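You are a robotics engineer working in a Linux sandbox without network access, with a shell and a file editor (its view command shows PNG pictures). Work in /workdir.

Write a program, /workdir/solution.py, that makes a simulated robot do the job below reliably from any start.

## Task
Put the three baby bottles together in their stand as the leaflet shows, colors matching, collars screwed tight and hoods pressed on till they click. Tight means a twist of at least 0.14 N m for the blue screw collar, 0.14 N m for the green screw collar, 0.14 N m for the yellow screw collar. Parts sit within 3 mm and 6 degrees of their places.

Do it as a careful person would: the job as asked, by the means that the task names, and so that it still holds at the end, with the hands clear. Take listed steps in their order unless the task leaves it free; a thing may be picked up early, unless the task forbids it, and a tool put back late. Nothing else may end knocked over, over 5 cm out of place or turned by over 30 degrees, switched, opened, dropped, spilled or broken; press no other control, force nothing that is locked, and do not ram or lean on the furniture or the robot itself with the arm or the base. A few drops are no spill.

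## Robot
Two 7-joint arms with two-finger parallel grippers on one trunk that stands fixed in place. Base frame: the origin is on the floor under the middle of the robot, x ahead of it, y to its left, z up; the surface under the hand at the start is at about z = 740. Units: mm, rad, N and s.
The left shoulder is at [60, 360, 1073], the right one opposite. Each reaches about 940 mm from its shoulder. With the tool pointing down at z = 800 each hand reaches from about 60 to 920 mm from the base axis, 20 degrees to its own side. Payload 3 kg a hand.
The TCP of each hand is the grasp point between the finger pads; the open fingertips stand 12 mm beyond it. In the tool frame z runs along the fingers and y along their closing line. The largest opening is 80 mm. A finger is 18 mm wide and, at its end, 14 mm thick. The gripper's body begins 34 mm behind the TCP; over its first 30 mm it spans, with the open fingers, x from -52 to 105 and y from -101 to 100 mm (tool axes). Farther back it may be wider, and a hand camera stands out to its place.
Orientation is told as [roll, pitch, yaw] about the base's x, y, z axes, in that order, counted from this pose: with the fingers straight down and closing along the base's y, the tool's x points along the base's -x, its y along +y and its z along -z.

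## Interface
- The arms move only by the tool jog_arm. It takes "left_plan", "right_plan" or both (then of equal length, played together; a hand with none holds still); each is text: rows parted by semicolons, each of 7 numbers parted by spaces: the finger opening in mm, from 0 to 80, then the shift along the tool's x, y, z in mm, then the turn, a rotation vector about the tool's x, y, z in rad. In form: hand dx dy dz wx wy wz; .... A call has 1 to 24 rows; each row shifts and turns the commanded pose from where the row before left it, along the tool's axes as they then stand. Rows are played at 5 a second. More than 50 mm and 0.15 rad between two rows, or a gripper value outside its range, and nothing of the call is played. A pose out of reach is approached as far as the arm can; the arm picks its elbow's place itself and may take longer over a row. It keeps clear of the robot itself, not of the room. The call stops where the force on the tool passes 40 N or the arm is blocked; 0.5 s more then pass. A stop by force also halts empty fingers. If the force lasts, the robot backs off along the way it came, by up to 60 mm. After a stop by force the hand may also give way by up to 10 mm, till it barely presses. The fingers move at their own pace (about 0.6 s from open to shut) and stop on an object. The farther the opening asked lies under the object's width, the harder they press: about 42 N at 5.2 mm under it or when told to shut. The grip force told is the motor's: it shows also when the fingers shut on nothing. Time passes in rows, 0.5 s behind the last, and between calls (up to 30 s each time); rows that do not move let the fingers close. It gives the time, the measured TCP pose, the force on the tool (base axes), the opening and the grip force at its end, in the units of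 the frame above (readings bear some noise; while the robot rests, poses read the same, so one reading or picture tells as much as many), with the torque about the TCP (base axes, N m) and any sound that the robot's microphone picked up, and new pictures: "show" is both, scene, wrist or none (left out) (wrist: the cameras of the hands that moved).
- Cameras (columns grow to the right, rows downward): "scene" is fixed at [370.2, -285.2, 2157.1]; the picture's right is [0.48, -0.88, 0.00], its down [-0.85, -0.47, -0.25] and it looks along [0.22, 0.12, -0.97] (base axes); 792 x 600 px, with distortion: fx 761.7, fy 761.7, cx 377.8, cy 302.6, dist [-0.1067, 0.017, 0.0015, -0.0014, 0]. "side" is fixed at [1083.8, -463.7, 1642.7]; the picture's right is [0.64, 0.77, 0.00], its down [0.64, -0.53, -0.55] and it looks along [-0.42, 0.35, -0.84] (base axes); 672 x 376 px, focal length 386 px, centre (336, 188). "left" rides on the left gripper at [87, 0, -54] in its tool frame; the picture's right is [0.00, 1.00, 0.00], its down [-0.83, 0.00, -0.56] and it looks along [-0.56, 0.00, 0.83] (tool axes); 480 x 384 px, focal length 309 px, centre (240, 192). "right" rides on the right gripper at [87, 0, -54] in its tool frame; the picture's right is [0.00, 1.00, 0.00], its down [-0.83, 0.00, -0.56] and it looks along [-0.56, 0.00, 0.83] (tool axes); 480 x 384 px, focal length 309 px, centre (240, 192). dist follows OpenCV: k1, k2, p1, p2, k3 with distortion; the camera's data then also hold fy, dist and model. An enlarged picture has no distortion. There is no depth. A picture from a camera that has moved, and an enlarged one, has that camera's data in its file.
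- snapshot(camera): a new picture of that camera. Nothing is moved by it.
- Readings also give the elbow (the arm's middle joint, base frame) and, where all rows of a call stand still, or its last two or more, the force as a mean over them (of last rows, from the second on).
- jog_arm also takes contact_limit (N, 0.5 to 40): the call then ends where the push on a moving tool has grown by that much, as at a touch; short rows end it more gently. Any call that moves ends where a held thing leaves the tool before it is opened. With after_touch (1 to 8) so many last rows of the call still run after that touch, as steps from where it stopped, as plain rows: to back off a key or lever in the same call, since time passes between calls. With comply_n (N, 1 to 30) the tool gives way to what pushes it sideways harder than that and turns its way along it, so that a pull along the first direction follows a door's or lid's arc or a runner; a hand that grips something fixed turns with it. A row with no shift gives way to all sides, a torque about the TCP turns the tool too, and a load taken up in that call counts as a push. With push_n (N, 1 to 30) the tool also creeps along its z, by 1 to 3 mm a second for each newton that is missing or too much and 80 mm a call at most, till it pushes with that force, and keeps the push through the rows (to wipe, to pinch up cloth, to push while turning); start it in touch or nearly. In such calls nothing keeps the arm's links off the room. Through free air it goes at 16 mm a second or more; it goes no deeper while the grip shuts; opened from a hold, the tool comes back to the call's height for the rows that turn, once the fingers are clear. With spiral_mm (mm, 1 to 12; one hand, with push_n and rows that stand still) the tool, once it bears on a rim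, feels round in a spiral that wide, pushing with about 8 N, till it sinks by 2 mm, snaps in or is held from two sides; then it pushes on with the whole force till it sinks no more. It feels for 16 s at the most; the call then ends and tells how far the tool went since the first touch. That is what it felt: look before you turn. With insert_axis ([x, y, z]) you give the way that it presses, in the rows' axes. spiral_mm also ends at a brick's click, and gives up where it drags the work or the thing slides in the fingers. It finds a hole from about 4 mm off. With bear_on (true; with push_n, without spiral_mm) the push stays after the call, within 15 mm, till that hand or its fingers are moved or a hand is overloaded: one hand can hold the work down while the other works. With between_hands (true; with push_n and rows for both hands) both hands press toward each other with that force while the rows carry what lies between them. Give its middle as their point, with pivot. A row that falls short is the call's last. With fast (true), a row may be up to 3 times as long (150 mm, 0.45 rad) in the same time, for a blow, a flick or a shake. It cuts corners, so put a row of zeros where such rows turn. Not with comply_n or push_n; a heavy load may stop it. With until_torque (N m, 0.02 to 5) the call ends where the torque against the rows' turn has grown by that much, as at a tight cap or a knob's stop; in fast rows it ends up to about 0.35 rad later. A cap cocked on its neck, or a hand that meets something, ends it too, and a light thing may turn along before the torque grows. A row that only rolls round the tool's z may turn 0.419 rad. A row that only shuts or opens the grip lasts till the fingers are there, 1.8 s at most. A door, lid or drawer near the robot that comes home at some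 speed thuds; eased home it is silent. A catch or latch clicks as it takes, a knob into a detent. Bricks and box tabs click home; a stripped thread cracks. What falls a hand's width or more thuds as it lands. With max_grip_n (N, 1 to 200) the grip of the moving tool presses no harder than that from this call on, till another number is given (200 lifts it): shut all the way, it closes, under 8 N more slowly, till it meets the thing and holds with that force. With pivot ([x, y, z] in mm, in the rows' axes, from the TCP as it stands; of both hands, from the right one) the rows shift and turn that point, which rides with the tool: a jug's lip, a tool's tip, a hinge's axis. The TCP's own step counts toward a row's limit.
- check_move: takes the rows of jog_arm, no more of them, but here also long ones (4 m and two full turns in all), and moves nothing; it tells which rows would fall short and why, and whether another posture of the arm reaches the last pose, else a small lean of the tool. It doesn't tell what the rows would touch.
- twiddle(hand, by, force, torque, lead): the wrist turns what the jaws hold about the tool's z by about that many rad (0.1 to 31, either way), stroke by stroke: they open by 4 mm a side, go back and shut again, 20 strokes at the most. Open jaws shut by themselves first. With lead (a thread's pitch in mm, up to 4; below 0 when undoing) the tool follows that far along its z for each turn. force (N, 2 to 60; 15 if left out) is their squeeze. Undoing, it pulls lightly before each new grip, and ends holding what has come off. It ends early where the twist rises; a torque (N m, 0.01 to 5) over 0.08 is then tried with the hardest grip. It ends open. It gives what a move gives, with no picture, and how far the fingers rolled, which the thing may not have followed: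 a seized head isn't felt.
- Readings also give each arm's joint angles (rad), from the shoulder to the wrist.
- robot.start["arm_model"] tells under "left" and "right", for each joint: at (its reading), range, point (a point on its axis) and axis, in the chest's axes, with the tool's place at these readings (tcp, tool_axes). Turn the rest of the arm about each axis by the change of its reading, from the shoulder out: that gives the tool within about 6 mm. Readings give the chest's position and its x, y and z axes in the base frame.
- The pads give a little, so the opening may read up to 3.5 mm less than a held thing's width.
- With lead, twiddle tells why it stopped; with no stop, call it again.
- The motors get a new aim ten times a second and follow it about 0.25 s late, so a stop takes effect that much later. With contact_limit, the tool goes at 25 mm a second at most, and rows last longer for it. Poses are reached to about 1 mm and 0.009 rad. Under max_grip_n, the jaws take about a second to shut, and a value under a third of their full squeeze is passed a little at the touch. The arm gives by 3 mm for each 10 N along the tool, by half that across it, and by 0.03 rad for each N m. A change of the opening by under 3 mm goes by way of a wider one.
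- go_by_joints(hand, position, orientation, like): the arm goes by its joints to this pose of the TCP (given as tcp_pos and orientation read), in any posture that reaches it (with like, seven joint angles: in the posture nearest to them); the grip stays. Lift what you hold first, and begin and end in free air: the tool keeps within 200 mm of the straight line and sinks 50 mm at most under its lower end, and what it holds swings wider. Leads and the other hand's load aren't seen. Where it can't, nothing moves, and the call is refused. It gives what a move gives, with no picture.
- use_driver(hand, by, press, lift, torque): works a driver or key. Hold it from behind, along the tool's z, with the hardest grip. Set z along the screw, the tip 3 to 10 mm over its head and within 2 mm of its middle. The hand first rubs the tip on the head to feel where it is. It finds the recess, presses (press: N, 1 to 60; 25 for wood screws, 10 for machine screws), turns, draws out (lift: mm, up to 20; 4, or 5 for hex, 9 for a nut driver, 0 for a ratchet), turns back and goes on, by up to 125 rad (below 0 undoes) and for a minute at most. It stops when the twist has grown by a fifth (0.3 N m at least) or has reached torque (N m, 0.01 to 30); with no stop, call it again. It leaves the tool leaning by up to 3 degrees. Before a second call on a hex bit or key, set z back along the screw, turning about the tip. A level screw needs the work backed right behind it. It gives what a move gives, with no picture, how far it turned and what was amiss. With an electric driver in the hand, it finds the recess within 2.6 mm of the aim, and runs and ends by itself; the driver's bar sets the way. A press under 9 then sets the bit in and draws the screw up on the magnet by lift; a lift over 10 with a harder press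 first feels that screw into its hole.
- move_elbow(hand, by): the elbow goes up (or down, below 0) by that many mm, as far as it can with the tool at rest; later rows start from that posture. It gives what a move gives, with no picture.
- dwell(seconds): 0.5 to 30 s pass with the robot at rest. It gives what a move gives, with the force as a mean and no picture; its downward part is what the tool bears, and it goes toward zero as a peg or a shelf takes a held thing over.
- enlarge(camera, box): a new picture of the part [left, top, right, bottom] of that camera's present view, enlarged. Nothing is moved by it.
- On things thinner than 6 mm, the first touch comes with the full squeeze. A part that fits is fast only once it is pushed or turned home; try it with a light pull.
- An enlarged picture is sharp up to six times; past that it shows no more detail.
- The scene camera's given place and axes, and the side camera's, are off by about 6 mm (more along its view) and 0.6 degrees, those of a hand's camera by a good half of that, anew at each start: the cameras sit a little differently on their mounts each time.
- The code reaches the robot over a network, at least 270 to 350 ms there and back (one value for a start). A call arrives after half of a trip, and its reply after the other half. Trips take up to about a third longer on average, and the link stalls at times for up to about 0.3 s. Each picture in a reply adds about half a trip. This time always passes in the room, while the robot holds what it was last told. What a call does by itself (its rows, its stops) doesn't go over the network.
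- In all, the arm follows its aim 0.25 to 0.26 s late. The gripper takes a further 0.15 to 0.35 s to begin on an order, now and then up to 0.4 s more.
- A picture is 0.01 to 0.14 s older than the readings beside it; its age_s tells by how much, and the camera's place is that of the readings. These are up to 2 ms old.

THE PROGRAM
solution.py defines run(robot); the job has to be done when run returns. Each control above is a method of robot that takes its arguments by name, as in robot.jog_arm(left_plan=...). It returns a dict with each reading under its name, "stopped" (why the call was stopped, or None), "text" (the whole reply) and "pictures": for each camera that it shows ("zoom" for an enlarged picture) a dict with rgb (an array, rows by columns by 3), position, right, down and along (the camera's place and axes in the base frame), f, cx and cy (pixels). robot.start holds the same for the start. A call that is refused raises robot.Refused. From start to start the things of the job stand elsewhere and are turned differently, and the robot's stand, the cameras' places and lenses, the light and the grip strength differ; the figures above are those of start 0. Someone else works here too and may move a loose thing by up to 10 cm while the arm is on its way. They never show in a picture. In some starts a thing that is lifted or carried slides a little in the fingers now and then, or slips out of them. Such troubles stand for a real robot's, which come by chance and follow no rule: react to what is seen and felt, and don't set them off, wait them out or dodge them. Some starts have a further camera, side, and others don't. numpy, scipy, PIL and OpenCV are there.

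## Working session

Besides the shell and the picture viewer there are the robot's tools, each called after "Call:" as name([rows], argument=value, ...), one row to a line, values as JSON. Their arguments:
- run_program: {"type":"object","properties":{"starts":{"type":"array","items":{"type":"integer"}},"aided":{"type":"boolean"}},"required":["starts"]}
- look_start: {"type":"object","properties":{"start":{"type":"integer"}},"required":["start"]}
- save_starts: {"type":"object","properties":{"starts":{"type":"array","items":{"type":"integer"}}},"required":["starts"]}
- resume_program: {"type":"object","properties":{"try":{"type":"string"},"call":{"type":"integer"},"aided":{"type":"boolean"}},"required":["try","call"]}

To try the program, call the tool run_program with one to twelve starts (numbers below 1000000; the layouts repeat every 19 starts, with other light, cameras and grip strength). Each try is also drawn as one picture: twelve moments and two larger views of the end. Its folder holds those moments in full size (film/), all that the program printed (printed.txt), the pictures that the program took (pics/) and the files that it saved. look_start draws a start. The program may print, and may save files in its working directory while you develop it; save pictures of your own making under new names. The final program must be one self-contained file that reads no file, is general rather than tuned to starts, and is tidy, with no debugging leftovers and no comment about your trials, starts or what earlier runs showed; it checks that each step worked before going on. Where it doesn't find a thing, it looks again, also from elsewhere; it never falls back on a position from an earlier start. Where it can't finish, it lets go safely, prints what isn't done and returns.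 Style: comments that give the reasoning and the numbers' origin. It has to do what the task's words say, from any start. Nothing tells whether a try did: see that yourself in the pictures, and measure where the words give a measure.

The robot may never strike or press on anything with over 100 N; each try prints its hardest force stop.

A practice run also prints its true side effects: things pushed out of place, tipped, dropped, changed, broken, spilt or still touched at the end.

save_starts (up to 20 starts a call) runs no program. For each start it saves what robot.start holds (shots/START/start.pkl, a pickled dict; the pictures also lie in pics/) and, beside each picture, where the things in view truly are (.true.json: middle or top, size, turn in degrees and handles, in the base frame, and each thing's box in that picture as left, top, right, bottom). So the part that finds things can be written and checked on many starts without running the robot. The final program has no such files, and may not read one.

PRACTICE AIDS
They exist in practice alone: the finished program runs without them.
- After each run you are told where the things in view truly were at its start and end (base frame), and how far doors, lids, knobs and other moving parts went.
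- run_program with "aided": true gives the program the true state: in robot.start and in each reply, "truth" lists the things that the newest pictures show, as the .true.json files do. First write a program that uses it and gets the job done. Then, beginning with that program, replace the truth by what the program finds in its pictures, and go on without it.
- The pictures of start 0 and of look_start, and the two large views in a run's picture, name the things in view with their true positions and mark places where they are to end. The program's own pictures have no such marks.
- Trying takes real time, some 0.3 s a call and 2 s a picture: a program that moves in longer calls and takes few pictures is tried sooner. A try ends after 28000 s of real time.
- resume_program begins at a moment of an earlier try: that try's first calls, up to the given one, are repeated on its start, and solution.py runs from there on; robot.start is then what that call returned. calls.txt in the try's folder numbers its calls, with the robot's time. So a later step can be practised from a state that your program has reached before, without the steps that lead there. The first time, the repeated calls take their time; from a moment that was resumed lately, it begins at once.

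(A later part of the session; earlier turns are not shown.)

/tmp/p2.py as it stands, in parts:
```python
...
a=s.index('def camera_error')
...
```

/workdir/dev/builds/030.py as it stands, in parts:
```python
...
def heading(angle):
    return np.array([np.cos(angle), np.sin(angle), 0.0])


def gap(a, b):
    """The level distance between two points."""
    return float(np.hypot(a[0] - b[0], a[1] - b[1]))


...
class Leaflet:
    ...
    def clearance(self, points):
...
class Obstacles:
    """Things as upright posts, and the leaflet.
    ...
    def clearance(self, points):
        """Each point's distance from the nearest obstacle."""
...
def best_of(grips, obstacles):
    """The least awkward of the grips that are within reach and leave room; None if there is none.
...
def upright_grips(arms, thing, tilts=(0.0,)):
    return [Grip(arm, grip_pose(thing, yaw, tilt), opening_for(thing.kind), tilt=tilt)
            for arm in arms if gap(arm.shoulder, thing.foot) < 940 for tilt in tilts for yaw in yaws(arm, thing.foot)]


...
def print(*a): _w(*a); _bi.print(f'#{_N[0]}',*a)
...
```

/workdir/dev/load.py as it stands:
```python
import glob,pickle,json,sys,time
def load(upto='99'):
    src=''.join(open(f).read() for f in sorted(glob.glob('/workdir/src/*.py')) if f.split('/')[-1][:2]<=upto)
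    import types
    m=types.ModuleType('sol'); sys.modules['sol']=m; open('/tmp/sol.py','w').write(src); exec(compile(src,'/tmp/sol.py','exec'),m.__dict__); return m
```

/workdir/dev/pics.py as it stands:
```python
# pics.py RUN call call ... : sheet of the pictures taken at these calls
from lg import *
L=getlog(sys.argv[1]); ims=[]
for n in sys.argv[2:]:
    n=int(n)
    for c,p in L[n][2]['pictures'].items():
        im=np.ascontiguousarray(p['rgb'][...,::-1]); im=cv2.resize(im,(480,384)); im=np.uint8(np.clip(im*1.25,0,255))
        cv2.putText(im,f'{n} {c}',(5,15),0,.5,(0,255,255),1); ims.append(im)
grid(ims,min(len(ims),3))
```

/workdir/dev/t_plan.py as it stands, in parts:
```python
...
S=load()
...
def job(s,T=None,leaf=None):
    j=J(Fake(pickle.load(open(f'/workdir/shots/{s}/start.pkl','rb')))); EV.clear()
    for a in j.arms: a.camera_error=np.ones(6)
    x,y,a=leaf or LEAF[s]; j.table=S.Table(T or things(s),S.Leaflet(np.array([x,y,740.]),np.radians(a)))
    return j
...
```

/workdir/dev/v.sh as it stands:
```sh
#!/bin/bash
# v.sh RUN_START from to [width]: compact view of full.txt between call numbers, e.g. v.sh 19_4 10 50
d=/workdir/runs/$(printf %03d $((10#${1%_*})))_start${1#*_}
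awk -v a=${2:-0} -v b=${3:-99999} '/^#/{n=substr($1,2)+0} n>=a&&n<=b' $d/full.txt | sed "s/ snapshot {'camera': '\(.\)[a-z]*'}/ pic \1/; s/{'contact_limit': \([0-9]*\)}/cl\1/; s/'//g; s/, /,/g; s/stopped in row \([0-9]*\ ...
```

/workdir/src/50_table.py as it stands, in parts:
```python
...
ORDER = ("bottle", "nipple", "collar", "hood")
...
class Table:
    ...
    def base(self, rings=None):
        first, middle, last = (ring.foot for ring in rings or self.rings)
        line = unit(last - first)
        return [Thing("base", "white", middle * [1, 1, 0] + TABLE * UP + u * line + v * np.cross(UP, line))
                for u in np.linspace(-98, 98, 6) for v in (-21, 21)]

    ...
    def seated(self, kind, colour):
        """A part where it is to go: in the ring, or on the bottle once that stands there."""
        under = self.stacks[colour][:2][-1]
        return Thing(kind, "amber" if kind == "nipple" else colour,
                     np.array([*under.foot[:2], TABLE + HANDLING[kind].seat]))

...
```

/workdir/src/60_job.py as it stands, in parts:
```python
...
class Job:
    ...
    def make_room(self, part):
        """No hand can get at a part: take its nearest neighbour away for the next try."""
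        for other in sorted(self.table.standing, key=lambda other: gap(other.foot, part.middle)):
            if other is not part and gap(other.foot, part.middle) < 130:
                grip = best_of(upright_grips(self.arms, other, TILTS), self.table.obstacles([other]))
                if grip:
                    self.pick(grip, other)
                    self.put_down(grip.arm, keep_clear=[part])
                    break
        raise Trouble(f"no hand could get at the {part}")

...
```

View /workdir/dev/sheet.png

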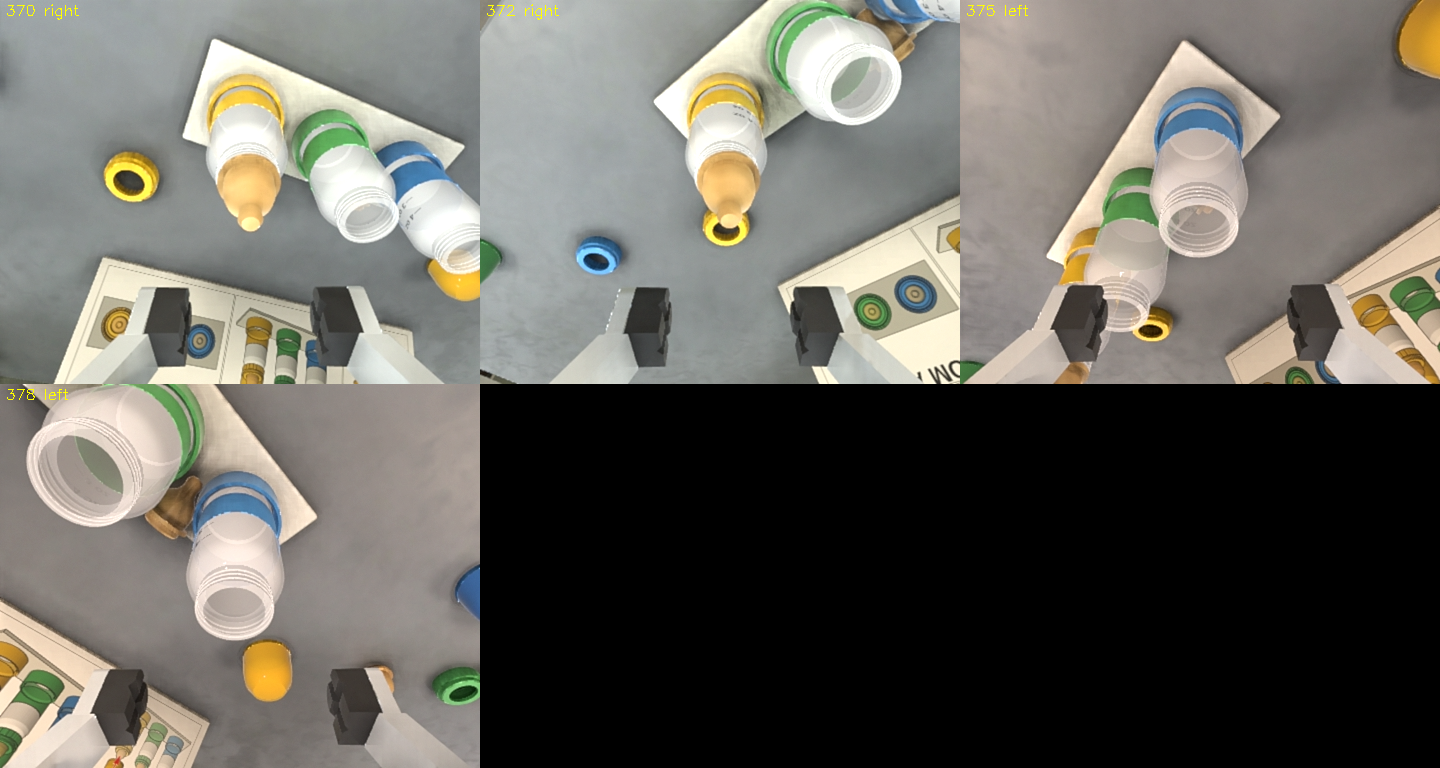

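```bash
cd /workdir; grep -n "While\|KNOCK" runs/034_start14/full.txt | head -14 | cut -c1-140; dev/v.sh 34_14 108 175 230 | grep -v "^ *$" | grep -v "^ stand\|move_elbow"
```

```text
133:While trying to put the yellow bottle in its ring: dropped on purpose.
173:While trying to put the green bottle in its ring: dropped on purpose.
208:      KNOCKED green bottle 6.701232282888787
235:While trying to check the green bottle: the green bottle wasn't seen to sit in its place.
268:      KNOCKED green bottle 9.331083552699841
297:While trying to check the green bottle: the green bottle wasn't seen to sit in its place.
333:While trying to check the green bottle: the green bottle wasn't seen to sit in its place.
371:While trying to check the green bottle: the green bottle wasn't seen to sit in its place.
409:While trying to check the green bottle: the green bottle wasn't seen to sit in its place.
447:While trying to check the green bottle: the green bottle wasn't seen to sit in its place.
486:While trying to check the green bottle: the green bottle wasn't seen to sit in its place.
526:While trying to check the green bottle: the green bottle wasn't seen to sit in its place.
602:While trying to put the nipple on the yellow bottle: dropped on purpose.
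655:While trying to put the nipple on the green bottle: dropped on purpose.
#108 move/go r n=16 p=[733.6,-70.4,902.0] o=[0.002,0.005,-1.054] F=[-0.2,-0.8,-0.1] Tz=-0.03 w=62.8
#109 pic r
 inspect green bottle [-0.13 -1.96 0. 0. 0. 0. 0. ] [0.8] 1.2
 CHORE knock
#110 move/go r n=16 p=[733.3,-70.8,900.8] o=[0.004,0.0,0.896] F=[0.4,0.3,-0.1] Tz=-0.01 w=62.8
#111 pic r
#112 move/knock r n=6 p=[703.6,-84.6,940.7] o=[-0.002,0.0,0.421] F=[-0.8,0.2,-0.6] Tz=0.02 w=0.1
#113 move/knock r n=9 p=[703.1,-84.3,846.0] o=[-0.002,0.0,0.421] F=[0.0,-0.2,0.2] Tz=-0.01 w=0.1
#114 move/knock r n=4 p=[719.7,-78.5,850.9] o=[-0.003,-0.002,0.419] F=[-6.3,-3.5,9.5] Tz=-0.05 w=0.1 | bottle stand [734,-69,756] t3 y-92 | yellow bottle [734,-145,802] t3 | green bottle [743,-67,804] t12
#115 move/knock r n=9 p=[711.6,-80.0,939.4] o=[-0.002,0.0,0.421] F=[-0.8,0.2,-0.1] Tz=-0.01 w=0.1 | bottle stand [734,-69,754] t0 y-92 | green bottle [740,-67,803] t9 | yellow bottle [730,-145,800] t0
#116 grip/knock r n=1 {g: 200} p=[711.7,-80.1,939.3] o=[-0.002,0.0,0.421] F=[-0.3,-0.8,-0.3] Tz=0.01 w=60.5
 KNOCKED green bottle 6.701232282888787
#117 pic r
 CHORE check the green bottle
#118 move/go r n=8 p=[733.0,-71.2,900.7] o=[0.001,0.004,0.892] F=[-0.3,0.7,0.4] Tz=-0.01 w=63.3
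#119 pic r
 inspect green bottle [4.58 4.17 0. 0. 0. 0. 0. ] [0.42] 5.8
#120 move/go r n=16 p=[733.5,-71.1,901.9] o=[0.004,0.003,-1.054] F=[0.6,-0.2,0.3] Tz=-0.03 w=63.3
#121 pic r
 inspect green bottle [4.01 0.03 0. 0. 0. 0. 0. ] [0.43] 4.5
#122 move/go r n=24 p=[733.4,-71.5,901.4] o=[-0.004,-0.003,2.098] F=[-0.1,0.4,-0.2] Tz=-0.01 w=63.3
#123 move/go r n=1 p=[733.4,-71.4,901.5] o=[-0.003,-0.003,2.096] F=[0.5,-0.2,-0.4] Tz=0.03 w=63.3
#124 pic r
 inspect green bottle [1.9 4.06 0. 0. 0. 0. 0. ] [0.38] 3.7
 misplaced [ 4. -1. 5.2] [0.13 0.03 0.99] 0.79
#125 move/go r n=7 p=[743.9,-68.0,905.5] o=[0.002,-0.002,1.791] F=[0.6,-0.4,0.8] Tz=0.04 w=67.3
#126 feel/approach r n=7 cl4 p=[744.1,-65.7,856.8] o=[0.002,-0.002,1.792] F=[-0.1,-0.2,-0.5] Tz=0.01 w=67.3
#127 feel/approach r n=9 cl4 p=[744.2,-66.5,835.8] o=[0.002,-0.002,1.792] F=[-0.7,0.5,0.2] Tz=0.01 w=67.3
#128 grip/close_on r n=1 {g: 25} p=[744.0,-66.6,835.9] o=[0.0,-0.002,1.791] F=[-1.7,0.0,0.5] Tz=0.01 w=48.5
#129 feel/reseat r n=5 cl8 p=[737.6,-66.7,837.2] o=[-0.01,-0.002,1.793] F=[4.7,1.5,3.0] Tz=0.01 w=47.4 | green bottle [736,-67,802] t5
#130 feel/reseat r n=6 cl4 p=[737.0,-67.1,836.1] o=[-0.007,-0.003,1.793] F=[2.3,-0.1,-0.8] Tz=0.01 w=47.4 STOP r3 force
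#131 grip/release r n=1 {g: 200} p=[735.1,-67.0,836.1] o=[0.002,-0.005,1.792] F=[0.0,-0.1,0.4] Tz=-0.02 w=61.7 | bottle stand [731,-69,754] t0 y-92 | green bottle [731,-69,800] t0
#132 move/let_go r n=6 p=[735.6,-66.3,906.5] o=[0.0,-0.005,1.792] F=[0.2,0.0,0.0] Tz=0.03 w=61.7
While trying to check the green bottle: the green bottle wasnt seen to sit in its place.
#133 move/recover l n=2 p=[420.0,518.1,1029.7] o=[-0.003,0.003,0.002] F=[0.5,0.8,0.2] Tz=0.0 w=80.0
#134 move/recover r n=4 p=[735.5,-66.8,930.5] o=[0.0,-0.005,1.792] F=[-0.4,-0.7,-0.5] Tz=-0.02 w=61.7
 CHORE check the yellow bottle
#135 move/go r n=12 p=[729.5,-145.9,901.0] o=[0.002,0.004,0.798] F=[0.4,-0.1,-0.4] Tz=0.0 w=62.2
#136 pic r
 inspect yellow bottle [0.23 1.8 0. 0. 0. 0. 0. ] [0.74] 1.1
#137 move/go r n=15 p=[727.7,-144.8,902.0] o=[-0.007,0.004,-1.0] F=[-0.1,0.1,0.1] Tz=-0.03 w=62.2
#138 pic r
 inspect yellow bottle [-0.13 -1.84 0. 0. 0. 0. 0. ] [0.73] 0.9
 CHORE check the green bottle
#139 move/go r n=16 p=[729.8,-65.8,901.2] o=[0.004,0.005,0.901] F=[-0.2,0.4,0.1] Tz=-0.01 w=62.2
#140 pic r
 inspect green bottle [-2.2 -1.88 0. 0. 0. 0. 0. ] [0.77] 1.1
#141 move/go r n=16 p=[730.2,-67.6,901.4] o=[-0.01,0.005,-1.052] F=[-0.9,0.0,-0.1] Tz=-0.02 w=62.2
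#142 pic r
 inspect green bottle [-0.12 -1.86 0. 0. 0. 0. 0. ] [0.77] 0.8
 CHORE knock
#143 move/go r n=16 p=[730.0,-69.4,902.0] o=[0.005,0.007,0.897] F=[-0.8,0.6,1.4] Tz=-0.01 w=62.2
#144 pic r
#145 move/knock r n=10 p=[763.5,-73.0,941.3] o=[-0.005,0.009,-0.093] F=[-0.5,-0.1,0.1] Tz=0.02 w=0.0
#146 move/knock r n=9 p=[762.8,-72.9,845.2] o=[-0.005,0.009,-0.093] F=[0.7,0.0,-0.5] Tz=0.0 w=0.0
#147 move/knock r n=4 p=[745.5,-72.9,851.4] o=[-0.002,0.002,-0.094] F=[5.0,-0.2,5.7] Tz=-0.03 w=0.0 | bottle stand [731,-69,756] t3 y-92 | yellow bottle [725,-145,802] t3 | green bottle [720,-69,805] t13
#148 move/knock r n=9 p=[752.8,-72.5,940.7] o=[-0.005,0.009,-0.093] F=[-0.1,0.4,0.8] Tz=-0.02 w=0.0 | bottle stand [731,-69,754] t0 y-92 | yellow bottle [728,-145,800] t0 | green bottle [724,-69,803] t9
#149 grip/knock r n=1 {g: 200} p=[752.8,-72.5,940.6] o=[-0.005,0.009,-0.093] F=[-0.2,-1.0,-0.5] Tz=0.01 w=60.3
 KNOCKED green bottle 9.331083552699841
#150 pic r
 CHORE check the green bottle
#151 move/go r n=12 p=[730.2,-70.5,901.1] o=[0.005,0.002,0.892] F=[0.5,-0.3,-0.6] Tz=-0.02 w=63.4
#152 pic r
 inspect green bottle [-6.81 2.99 0. 0. 0. 0. 0. ] [0.44] 7.2
#153 move/go r n=16 p=[730.2,-70.6,901.1] o=[-0.01,0.004,-1.057] F=[-0.4,-0.4,-0.3] Tz=0.01 w=63.4
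#154 pic r
 inspect green bottle [-6.81 -0.29 0. 0. 0. 0. 0. ] [0.44] 6.9
#155 move/go r n=24 p=[730.2,-70.6,900.9] o=[0.009,-0.004,2.098] F=[-0.4,0.5,0.0] Tz=0.02 w=63.4
#156 move/go r n=1 p=[730.1,-70.5,901.1] o=[0.009,-0.004,2.096] F=[0.4,-0.2,-0.4] Tz=-0.01 w=63.4
#157 pic r
 inspect green bottle [-4.88 3.31 0. 0. 0. 0. 0. ] [0.44] 5.5
 misplaced [-7.1 1.3 5.7] [-0.15 0.01 0.99] 0.79
#158 move/go r n=9 p=[719.0,-67.6,906.1] o=[0.01,0.002,1.503] F=[0.2,-0.2,0.1] Tz=0.01 w=67.3
#159 feel/approach r n=7 cl4 p=[718.7,-69.3,857.2] o=[0.009,0.0,1.503] F=[-0.8,0.2,-0.1] Tz=0.0 w=67.3
#160 feel/approach r n=9 cl4 p=[719.5,-67.3,835.1] o=[0.009,0.002,1.503] F=[0.2,0.6,0.1] Tz=-0.02 w=67.3
#161 grip/close_on r n=1 {g: 25} p=[720.1,-68.1,835.7] o=[0.007,0.0,1.501] F=[3.0,0.3,1.4] Tz=0.02 w=49.8
#162 feel/reseat r n=6 cl8 p=[723.7,-67.6,835.7] o=[0.011,0.0,1.503] F=[1.2,-0.8,2.8] Tz=-0.02 w=49.2 STOP r4 force | green bottle [726,-68,802] t7
#163 feel/reseat r n=8 cl4 p=[725.0,-68.7,835.3] o=[0.005,0.004,1.503] F=[1.7,-0.2,4.2] Tz=0.02 w=48.9 STOP r3 force | green bottle [727,-69,802] t5
#164 release/let_go r n=2 p=[724.7,-68.5,835.7] o=[0.0,0.003,1.502] F=[2.2,0.3,0.7] Tz=0.0 w=48.9
#165 grip/release r n=1 {g: 200} p=[724.6,-68.5,835.6] o=[0.002,0.003,1.504] F=[0.6,-0.2,-0.4] Tz=-0.01 w=62.8 | green bottle [723,-68,804] t11
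#166 move/let_go r n=6 p=[723.0,-68.3,905.3] o=[0.0,0.003,1.504] F=[0.4,-0.1,-0.3] Tz=-0.01 w=62.8
While trying to check the green bottle: the green bottle wasnt seen to sit in its place.
#167 move/recover l n=2 p=[420.0,518.1,1029.7] o=[-0.003,0.003,0.002] F=[-0.5,-0.3,-0.3] Tz=-0.02 w=80.0
#168 move/recover r n=4 p=[723.5,-69.1,930.4] o=[0.0,0.004,1.503] F=[1.2,-0.6,1.1] Tz=0.01 w=62.8
 CHORE check the yellow bottle
#169 move/go r n=9 p=[726.5,-146.9,902.2] o=[-0.005,-0.004,0.948] F=[0.1,-0.5,-0.1] Tz=0.02 w=62.8
#170 pic r
 inspect yellow bottle [0.07 1.92 0. 0. 0. 0. 0. ] [0.76] 1.1
#171 move/go r n=16 p=[727.1,-144.4,901.9] o=[0.0,0.003,-1.002] F=[-0.4,0.2,0.2] Tz=0.01 w=62.8
#172 pic r
 inspect yellow bottle [-0.08 -1.96 0. 0. 0. 0. 0. ] [0.74] 1.0
 CHORE check the green bottle
#173 move/go r n=16 p=[732.8,-70.2,902.4] o=[0.0,-0.002,0.894] F=[0.4,-0.6,0.4] Tz=-0.02 w=62.8
#174 pic r
 inspect green bottle [-4.75 3.5 0. 0. 0. 0. 0. ] [0.31] 5.5
#175 move/go r n=16 p=[729.4,-70.3,902.1] o=[0.004,0.0,-1.056] F=[-0.1,-1.8,-0.6] Tz=-0.01 w=62.8
```

```bash
cd /workdir; grep "survey" runs/034_start3/full.txt | cut -c1-200; dev/v.sh 34_3 562 584 200 | grep -v "^ *$" | grep -v "^ stand\|move_elbow" | head -24;  dev/v.sh 34_3 282 326 200 | grep  "CHORE\|locate\|While\|held\|put "; cd dev; python3 pics.py 34_3 565 $(../dev/v.sh 34_3 283 310 | grep " pic " | sed 's/#\([0-9]*\).*/\1/' | head -5)
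```

```text
      survey 4 [] Leaflet(middle=array([841.84634553, -76.79943016, 740.        ]), facing=np.float64(0.07853981633974483))
#562 pic r
 inspect yellow collar [ 0.03 0.15 -0.35 -0.21 0.13 0.02 -0.03] [0.74 1. ] 1.4
 CHORE put the collar on the green bottle
#563 move/park r n=16 p=[418.7,-519.8,1032.5] o=[0.0,0.004,-0.005] F=[0.4,-0.1,-0.4] Tz=0.0 w=61.0
#564 move/go l n=17 p=[854.9,213.6,828.3] o=[-0.002,-0.299,-0.963] F=[-0.5,0.5,0.0] Tz=0.01 w=61.7
EVENT [857,211,748,0] -> green collar [923,205,748] t0 | green collar [923,205,748] t0
#565 pic l
EVENT [923,205,748,0] -> green collar [945,202,748] t0 | green collar [945,202,748] t0
While trying to put the collar on the green bottle: the green collar was not where it had been.
#566 move/recover l n=8 p=[856.3,213.8,930.6] o=[-0.002,-0.299,-0.963] F=[-0.5,-0.5,0.2] Tz=-0.02 w=61.7
#567 move/recover r n=2 p=[418.9,-519.8,1032.5] o=[0.0,0.004,-0.004] F=[-0.2,-1.8,-0.7] Tz=-0.01 w=61.0
 CHORE check the yellow bottle
#568 move/park l n=16 p=[419.2,517.9,1032.7] o=[0.002,-0.004,0.003] F=[1.2,0.5,0.0] Tz=0.01 w=61.7
#569 move/go r n=15 p=[693.2,-111.2,930.1] o=[-0.003,-0.003,0.552] F=[0.1,0.5,0.1] Tz=-0.02 w=61.0
#570 pic r
 inspect yellow collar [ 0.01 0.08 -0.28 -0.15 -0.38 0.02 -0.02] [0.72 1. ] 1.5
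#571 move/go r n=10 p=[691.4,-113.4,930.6] o=[0.004,-0.004,1.604] F=[0.8,0.9,-0.2] Tz=-0.01 w=61.0
#572 pic r
 inspect yellow collar [-0.95 0.61 0.04 -0.35 -0.4 0.03 0. ] [0.77 1. ] 1.7
 CHORE check the green bottle
#573 move/go r n=13 p=[707.2,-40.6,941.6] o=[0.002,-0.002,0.492] F=[0.1,0.2,0.3] Tz=0.0 w=40.1
#574 pic r
 inspect nipple [-0.2 0.73 -0.15 0.09 0.06 0. 0. ] [0.81 1. ] 1.6
#575 move/go r n=11 p=[709.9,-37.9,941.9] o=[0.0,0.002,-0.709] F=[-0.4,-0.6,-0.7] Tz=-0.01 w=40.1
While trying to check the green bottle: the nipple wasnt seen to sit in its place.
 CHORE find the nipple
 locate nipple [807. -59. 760.] [813.4 -58.1 761.5] [-0.01 -0.01 1. ] 0.96
 CHORE check the yellow bottle
 CHORE check the green bottle
 CHORE check the blue bottle
 CHORE put the nipple on the green bottle
 held [ 0.2 0.1 23.2] [1. 0.8 0. ] 0.82
 CHORE check the green bottle
 CHORE put the nipple on the blue bottle
While trying to put the nipple on the blue bottle: no hand could get at the nipple.
 CHORE check the yellow bottle
```

View /workdir/runs/034_start3/film.png

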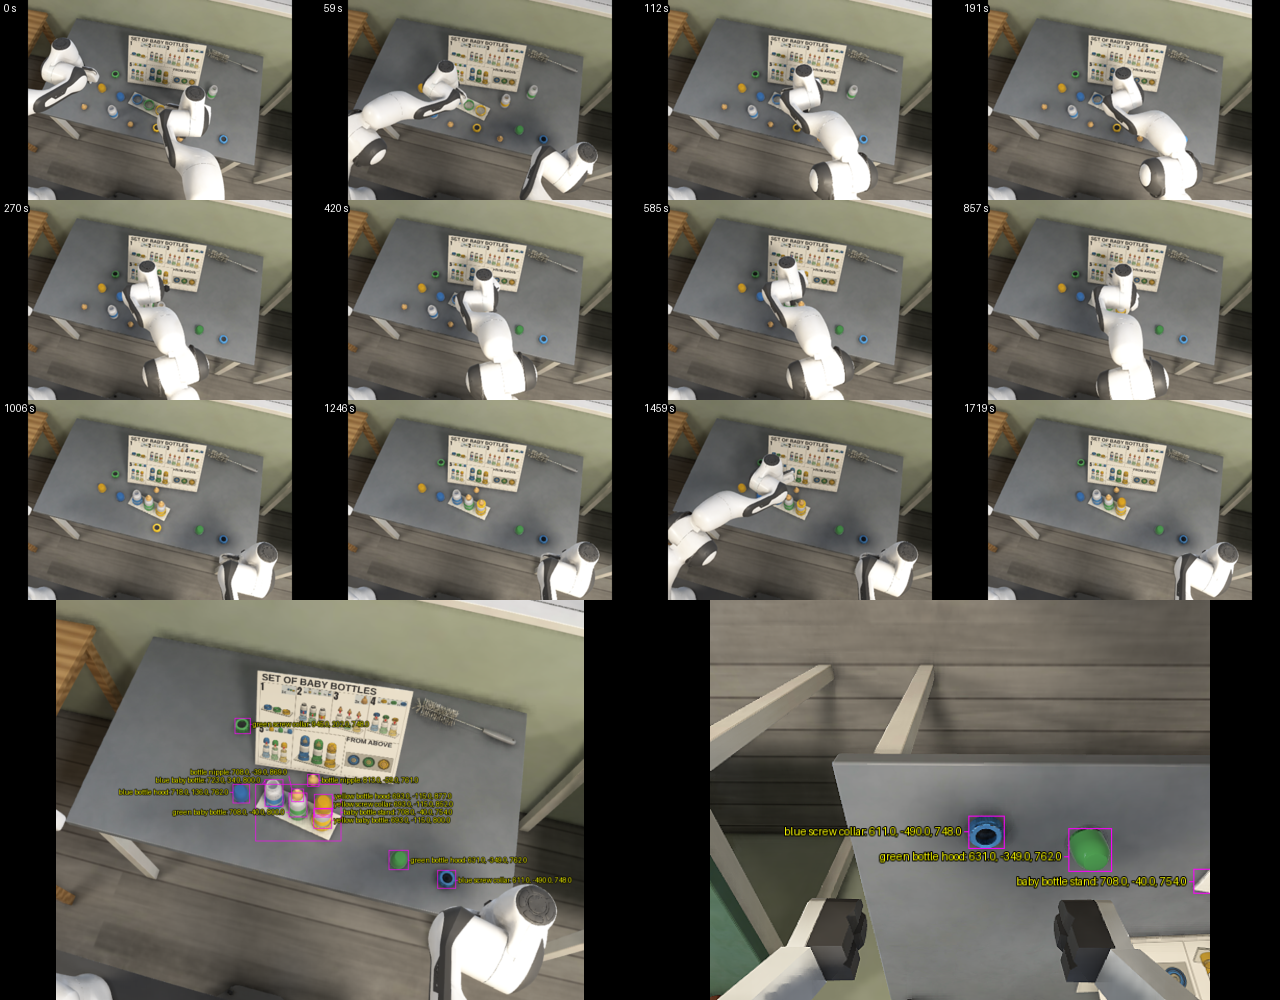

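```bash
cd /workdir/dev; cat t_plan.py | head -70; cat lg.py | head -40; grep -h "EVENT" ../runs/0{19,20,21,22,25,29}*/printed.txt | awk '{print}' | grep "t0$" | cut -c1-100 | head -60
```

```text
# offline: run the planning only, with true places and teleporting parts
import sys; sys.path.insert(0,'/workdir/dev')
from load import *; from lay import truth
import numpy as np
from dataclasses import replace
S=load()
LEAF={0:(936,5,2),1:(928,-168,0),2:(980,-100,12),3:(842,-84,5),4:(900,-108,-8.5),5:(896,-124,1),6:(978,-131,9),7:(970,-103,-14),8:(1000,61,3),9:(909,11,11),10:(896,74,14),11:(953,-50,3),12:(900,-133,13),13:(889,76,-16),14:(940,-31,0),15:(918,-49,13.5),16:(894,-40,15),17:(855,-64,-2),18:(949,106,11)}
def things(s):
    T=[]
    for t in truth(s):
        n=t['name']; p=np.array([*t['centre'][:2],740.])
        if 'stand' in n:
            a=np.radians(t['yaw'])
            for i,c in enumerate(S.COLOURS): T.append(S.Thing('ring',c,p+[(i-1)*76*np.cos(a),(i-1)*76*np.sin(a),6]))
        elif 'leaflet' not in n and 'brush' not in n:
            kind='bottle' if 'baby bottle' in n else n.split()[-1]
            T.append(S.Thing(kind,'amber' if kind=='nipple' else n.split()[0],p))
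    return T
class Fake:
    def __init__(s,st): s.start=st
EV=[]
def play(a,poses,opening=None,**o):
    if opening is not None: a.opening=opening
    if o.get('push_n'): a.heard='snap'
    for p in poses:
        if a.reserve(p)<0: EV.append(f'OUTOFREACH {p.position.round()} {a.reserve(p):.0f}'); break
    a.pose=a.aim=poses[-1]
    if 'until_torque' in o: return 'torque'
S.Arm.play=play; S.Arm.raise_elbow=lambda a:None; S.Arm.look=lambda a:None
S.Table.notice=lambda s,v:list(s.loose); S.Table.follow_stand=lambda s,v,c=None:True
S.Table.inspect=lambda s,v,c,level=-1:s.stacks[c][level]
import traceback; S._tb=traceback; S.settle=lambda v,p:(p,1); S.note=lambda *a:None
S.print=lambda *a: EV.append(' '.join(a)) if not a[0].startswith('All') else None
class J(S.Job):
    def look(s,arm): return None
    def check_grip(s,*a): return True
    def close_on(s,arm,pose,part,*a,**k):
        arm.pose=arm.aim=pose; arm.opening=0; arm.width=47; t=np.linalg.norm(pose.lean); room=s.table.obstacles([part]+[x for st in s.table.stacks.values() if part in st for x in st]).room(arm,pose,S.opening_for(part.kind))
        if t>.01 or room<9 or part.kind=='ring': EV.append(f'{part.colour[0]}{part.kind[0].upper()}{arm.side[0]} t{t:.2f} room{room:.0f}')
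    def lower(s,arm,foot,yaw,entry,beyond):
        arm.pose=arm.aim=S.placing(arm.held,foot,yaw)
        if foot[2]==740: EV.append(f'{arm.held.colour[0]}{arm.held.kind[0].upper()}->{int(foot[0])},{int(foot[1])}')
        return 0
    def screw(s,c): s.survey_stack(c,31); s.fast.add(s.table.stacks[c][-1])
    def recover(s): s.unchecked=set(S.COLOURS)
mv=S.Table.move_stand
def move_stand(t,shift,angle): EV.append(f'STAND {np.round(shift[:2])} {angle:.2f}'); mv(t,shift,angle)
S.Table.move_stand=move_stand
def job(s,T=None,leaf=None):
    j=J(Fake(pickle.load(open(f'/workdir/shots/{s}/start.pkl','rb')))); EV.clear()
    for a in j.arms: a.camera_error=np.ones(6)
    x,y,a=leaf or LEAF[s]; j.table=S.Table(T or things(s),S.Leaflet(np.array([x,y,740.]),np.radians(a)))
    return j
if __name__=='__main__':
  for s in map(int,sys.argv[1:]) if sys.argv[1:] else range(19):
    j=job(s); t0=time.time()
    j.work(); j.finish()
    print(s,f'{time.time()-t0:.0f}s','; '.join(dict.fromkeys(EV)))
import sys; sys.path.insert(0,'/workdir/dev')
from load import *
import numpy as np,cv2
from scipy.spatial.transform import Rotation as Rot
np.set_printoptions(precision=2,suppress=True,linewidth=200)
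def getlog(n):
    a,_,b=str(n).partition('_'); L=pickle.load(open(glob.glob(f'/workdir/runs/{int(a):03d}_start{b or "*"}')[0]+'/log.pkl','rb'))
    for _,_,r in L:
        for p in r['pictures'].values(): p['rgb']=cv2.imdecode(p['rgb'],1)
    return L
class Replay:
    """feeds the recorded replies; stops where the calls differ in kind"""
    class End(Exception): pass
    class Refused(Exception): pass
    def __init__(s,L,upto=1e9): s.L=L; s.start=L[0][2]; s.n=0; s.upto=upto
    def __getattr__(s,name):
        def call(**kw):
            s.n+=1
            if s.n>=len(s.L) or s.n>s.upto or s.L[s.n][0]!=name or set(kw)!=set(s.L[s.n][1]): raise Replay.End(s.n)
            return s.L[s.n][2]
        return call
def overlay(S,v,th,reach=3,size=380,gain=1.3):
    p,n,q,N=S.find_edges(v,th,reach); c,_=S.contour(v,th); c=v.project(th.place(c))
    lo=c.min(0)-12; sz=(c.max(0)-lo+12).max(); k=size/sz
    im=cv2.warpAffine(np.uint8(v.rgb[...,::-1]),np.array([[k,0,-k*lo[0]],[0,k,-k*lo[1]]]),(size,size),flags=cv2.INTER_CUBIC)
    im=np.uint8(np.clip(im*gain,0,255))
    for a in c: cv2.circle(im,tuple(np.int32((a-lo)*k+.5)),1,(0,0,255),-1)
    for a in q: cv2.circle(im,tuple(np.int32((a-lo)*k+.5)),1,(255,255,255),-1)
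    return im
def grid(ims,cols):
    while len(ims)%cols: ims.append(np.zeros_like(ims[0]))
    cv2.imwrite('/workdir/dev/sheet.png',np.vstack([np.hstack(ims[i:i+cols]) for i in range(0,len(ims),cols)]))
#173 EVENT [677, -126, 761, 0] -> nipple [663, -77, 761] t0
#212 EVENT [696, 175, 748, 0] -> green collar [782, 219, 748] t0
#201 EVENT [597, 264, 810, 0] -> blue bottle [632, 246, 794] t0
#131 EVENT [737, -387, 798, 14] -> yellow bottle [745, -377, 794] t0
#272 EVENT [676, 112, 748, 0] -> green collar [693, 169, 748] t0
#273 EVENT [693, 169, 748, 0] -> green collar [701, 194, 748] t0
#158 EVENT [614, -83, 748, 0] -> yellow collar [624, 3, 748] t0
#206 EVENT [757, -413, 776, 0] -> nipple [764, -314, 761] t0
#499 EVENT [709, -494, 777, 0] -> green hood [756, -318, 762] t0
#297 EVENT [752, 134, 850, 0] -> green bottle [755, 138, 800] t0
#505 EVENT [640, 12, 761, 0] -> nipple [567, 74, 761] t0
#69 EVENT [843, -364, 809, 0] -> green bottle [752, -154, 794] t0
#159 EVENT [558, -255, 761, 0] -> nipple [613, -222, 761] t0
#256 EVENT [645, 303, 748, 0] -> green collar [712, 303, 748] t0
#243 EVENT [572, 30, 748, 0] -> green collar [617, 107, 748] t0
#68 EVENT [786, -99, 808, 0] -> green bottle [782, -94, 794] t0
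#450 EVENT [679, -351, 762, 0] -> green hood [707, -287, 762] t0
#72 EVENT [824, -265, 794, 0] -> green bottle [790, -171, 794] t0
```

```bash
cd /workdir/dev; cat > t_mc.py <<'E'
import t_plan as P, sys, collections
from t_plan import S, np, replace
rng=np.random.default_rng(int(sys.argv[1])); N=int(sys.argv[2])
res=collections.Counter(); bad=[]
for s in range(19):
    j=P.job(s); T=j.table
    for kind in S.ORDER:
        for part in [p for p in T.loose if p.kind==kind]:
            k=S.ORDER.index(kind)
            others=[p for p in T.loose if p is not part and S.ORDER.index(p.kind)>=k]
            fixed=T.rings+T.base()
            if k>0: fixed+=[T.seated(x,c) for c in T.stacks for x in ('bottle','nipple')]
            for _ in range(N):
                for _ in range(50):
                    d=rng.uniform(45,100)*S.heading(rng.uniform(0,6.283)); q=replace(part,foot=part.foot+d)
                    if S.Obstacles(others+fixed,T.leaflet).clearance(q.foot[None]+[0,0,3])[0]>q.shape.radius+8 and q.foot[0]>520: break
                g=S.upright_grips(j.arms,q,S.TILTS)
                if S.best_of(g,S.Obstacles(others+fixed,T.leaflet)): r='ok'
                elif S.best_of(g,S.Obstacles(fixed,T.leaflet)): r='neighbour'
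                elif S.best_of(g,S.Obstacles([],T.leaflet)): r='stand'
                elif S.best_of(g,S.Obstacles([],None)): r='leaflet'
                else: r='reach'
                res[r]+=1
                if r not in('ok','neighbour'): bad.append((s,kind,r,q.foot[:2].round().tolist(),round(min(S.gap(a.shoulder,q.foot) for a in j.arms))))
print(res); import pickle; pickle.dump(bad,open(f'/tmp/bad{sys.argv[1]}.pkl','wb'))
print(collections.Counter((b[1],b[2]) for b in bad)); print(collections.Counter((b[0],b[2]) for b in bad))
E
(timeout 550 python3 t_mc.py 1 4 > /tmp/mc1.txt &  timeout 550 python3 t_mc.py 2 4 > /tmp/mc2.txt; wait); cat /tmp/mc1.txt /tmp/mc2.txt
```

```text
Counter({'ok': 866, 'stand': 22, 'reach': 19, 'neighbour': 3, 'leaflet': 2})
Counter({('nipple', 'stand'): 13, ('collar', 'reach'): 8, ('collar', 'stand'): 7, ('nipple', 'reach'): 6, ('hood', 'reach'): 3, ('hood', 'stand'): 2, ('bottle', 'reach'): 2, ('bottle', 'leaflet'): 1, ('collar', 'leaflet'): 1})
Counter({(11, 'stand'): 7, (7, 'stand'): 4, (18, 'reach'): 4, (2, 'stand'): 3, (6, 'reach'): 3, (8, 'reach'): 3, (14, 'stand'): 3, (1, 'stand'): 2, (2, 'reach'): 2, (9, 'reach'): 2, (13, 'stand'): 2, (3, 'leaflet'): 1, (3, 'reach'): 1, (4, 'reach'): 1, (5, 'leaflet'): 1, (7, 'reach'): 1, (11, 'reach'): 1, (14, 'reach'): 1, (18, 'stand'): 1})
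Counter({'ok': 875, 'stand': 19, 'reach': 15, 'neighbour': 3})
Counter({('nipple', 'stand'): 15, ('collar', 'reach'): 7, ('nipple', 'reach'): 5, ('collar', 'stand'): 4, ('hood', 'reach'): 3})
Counter({(11, 'reach'): 5, (7, 'stand'): 4, (8, 'reach'): 4, (13, 'stand'): 4, (2, 'stand'): 3, (10, 'stand'): 2, (11, 'stand'): 2, (18, 'reach'): 2, (18, 'stand'): 2, (1, 'stand'): 1, (2, 'reach'): 1, (3, 'reach'): 1, (6, 'reach'): 1, (14, 'stand'): 1, (14, 'reach'): 1})
```

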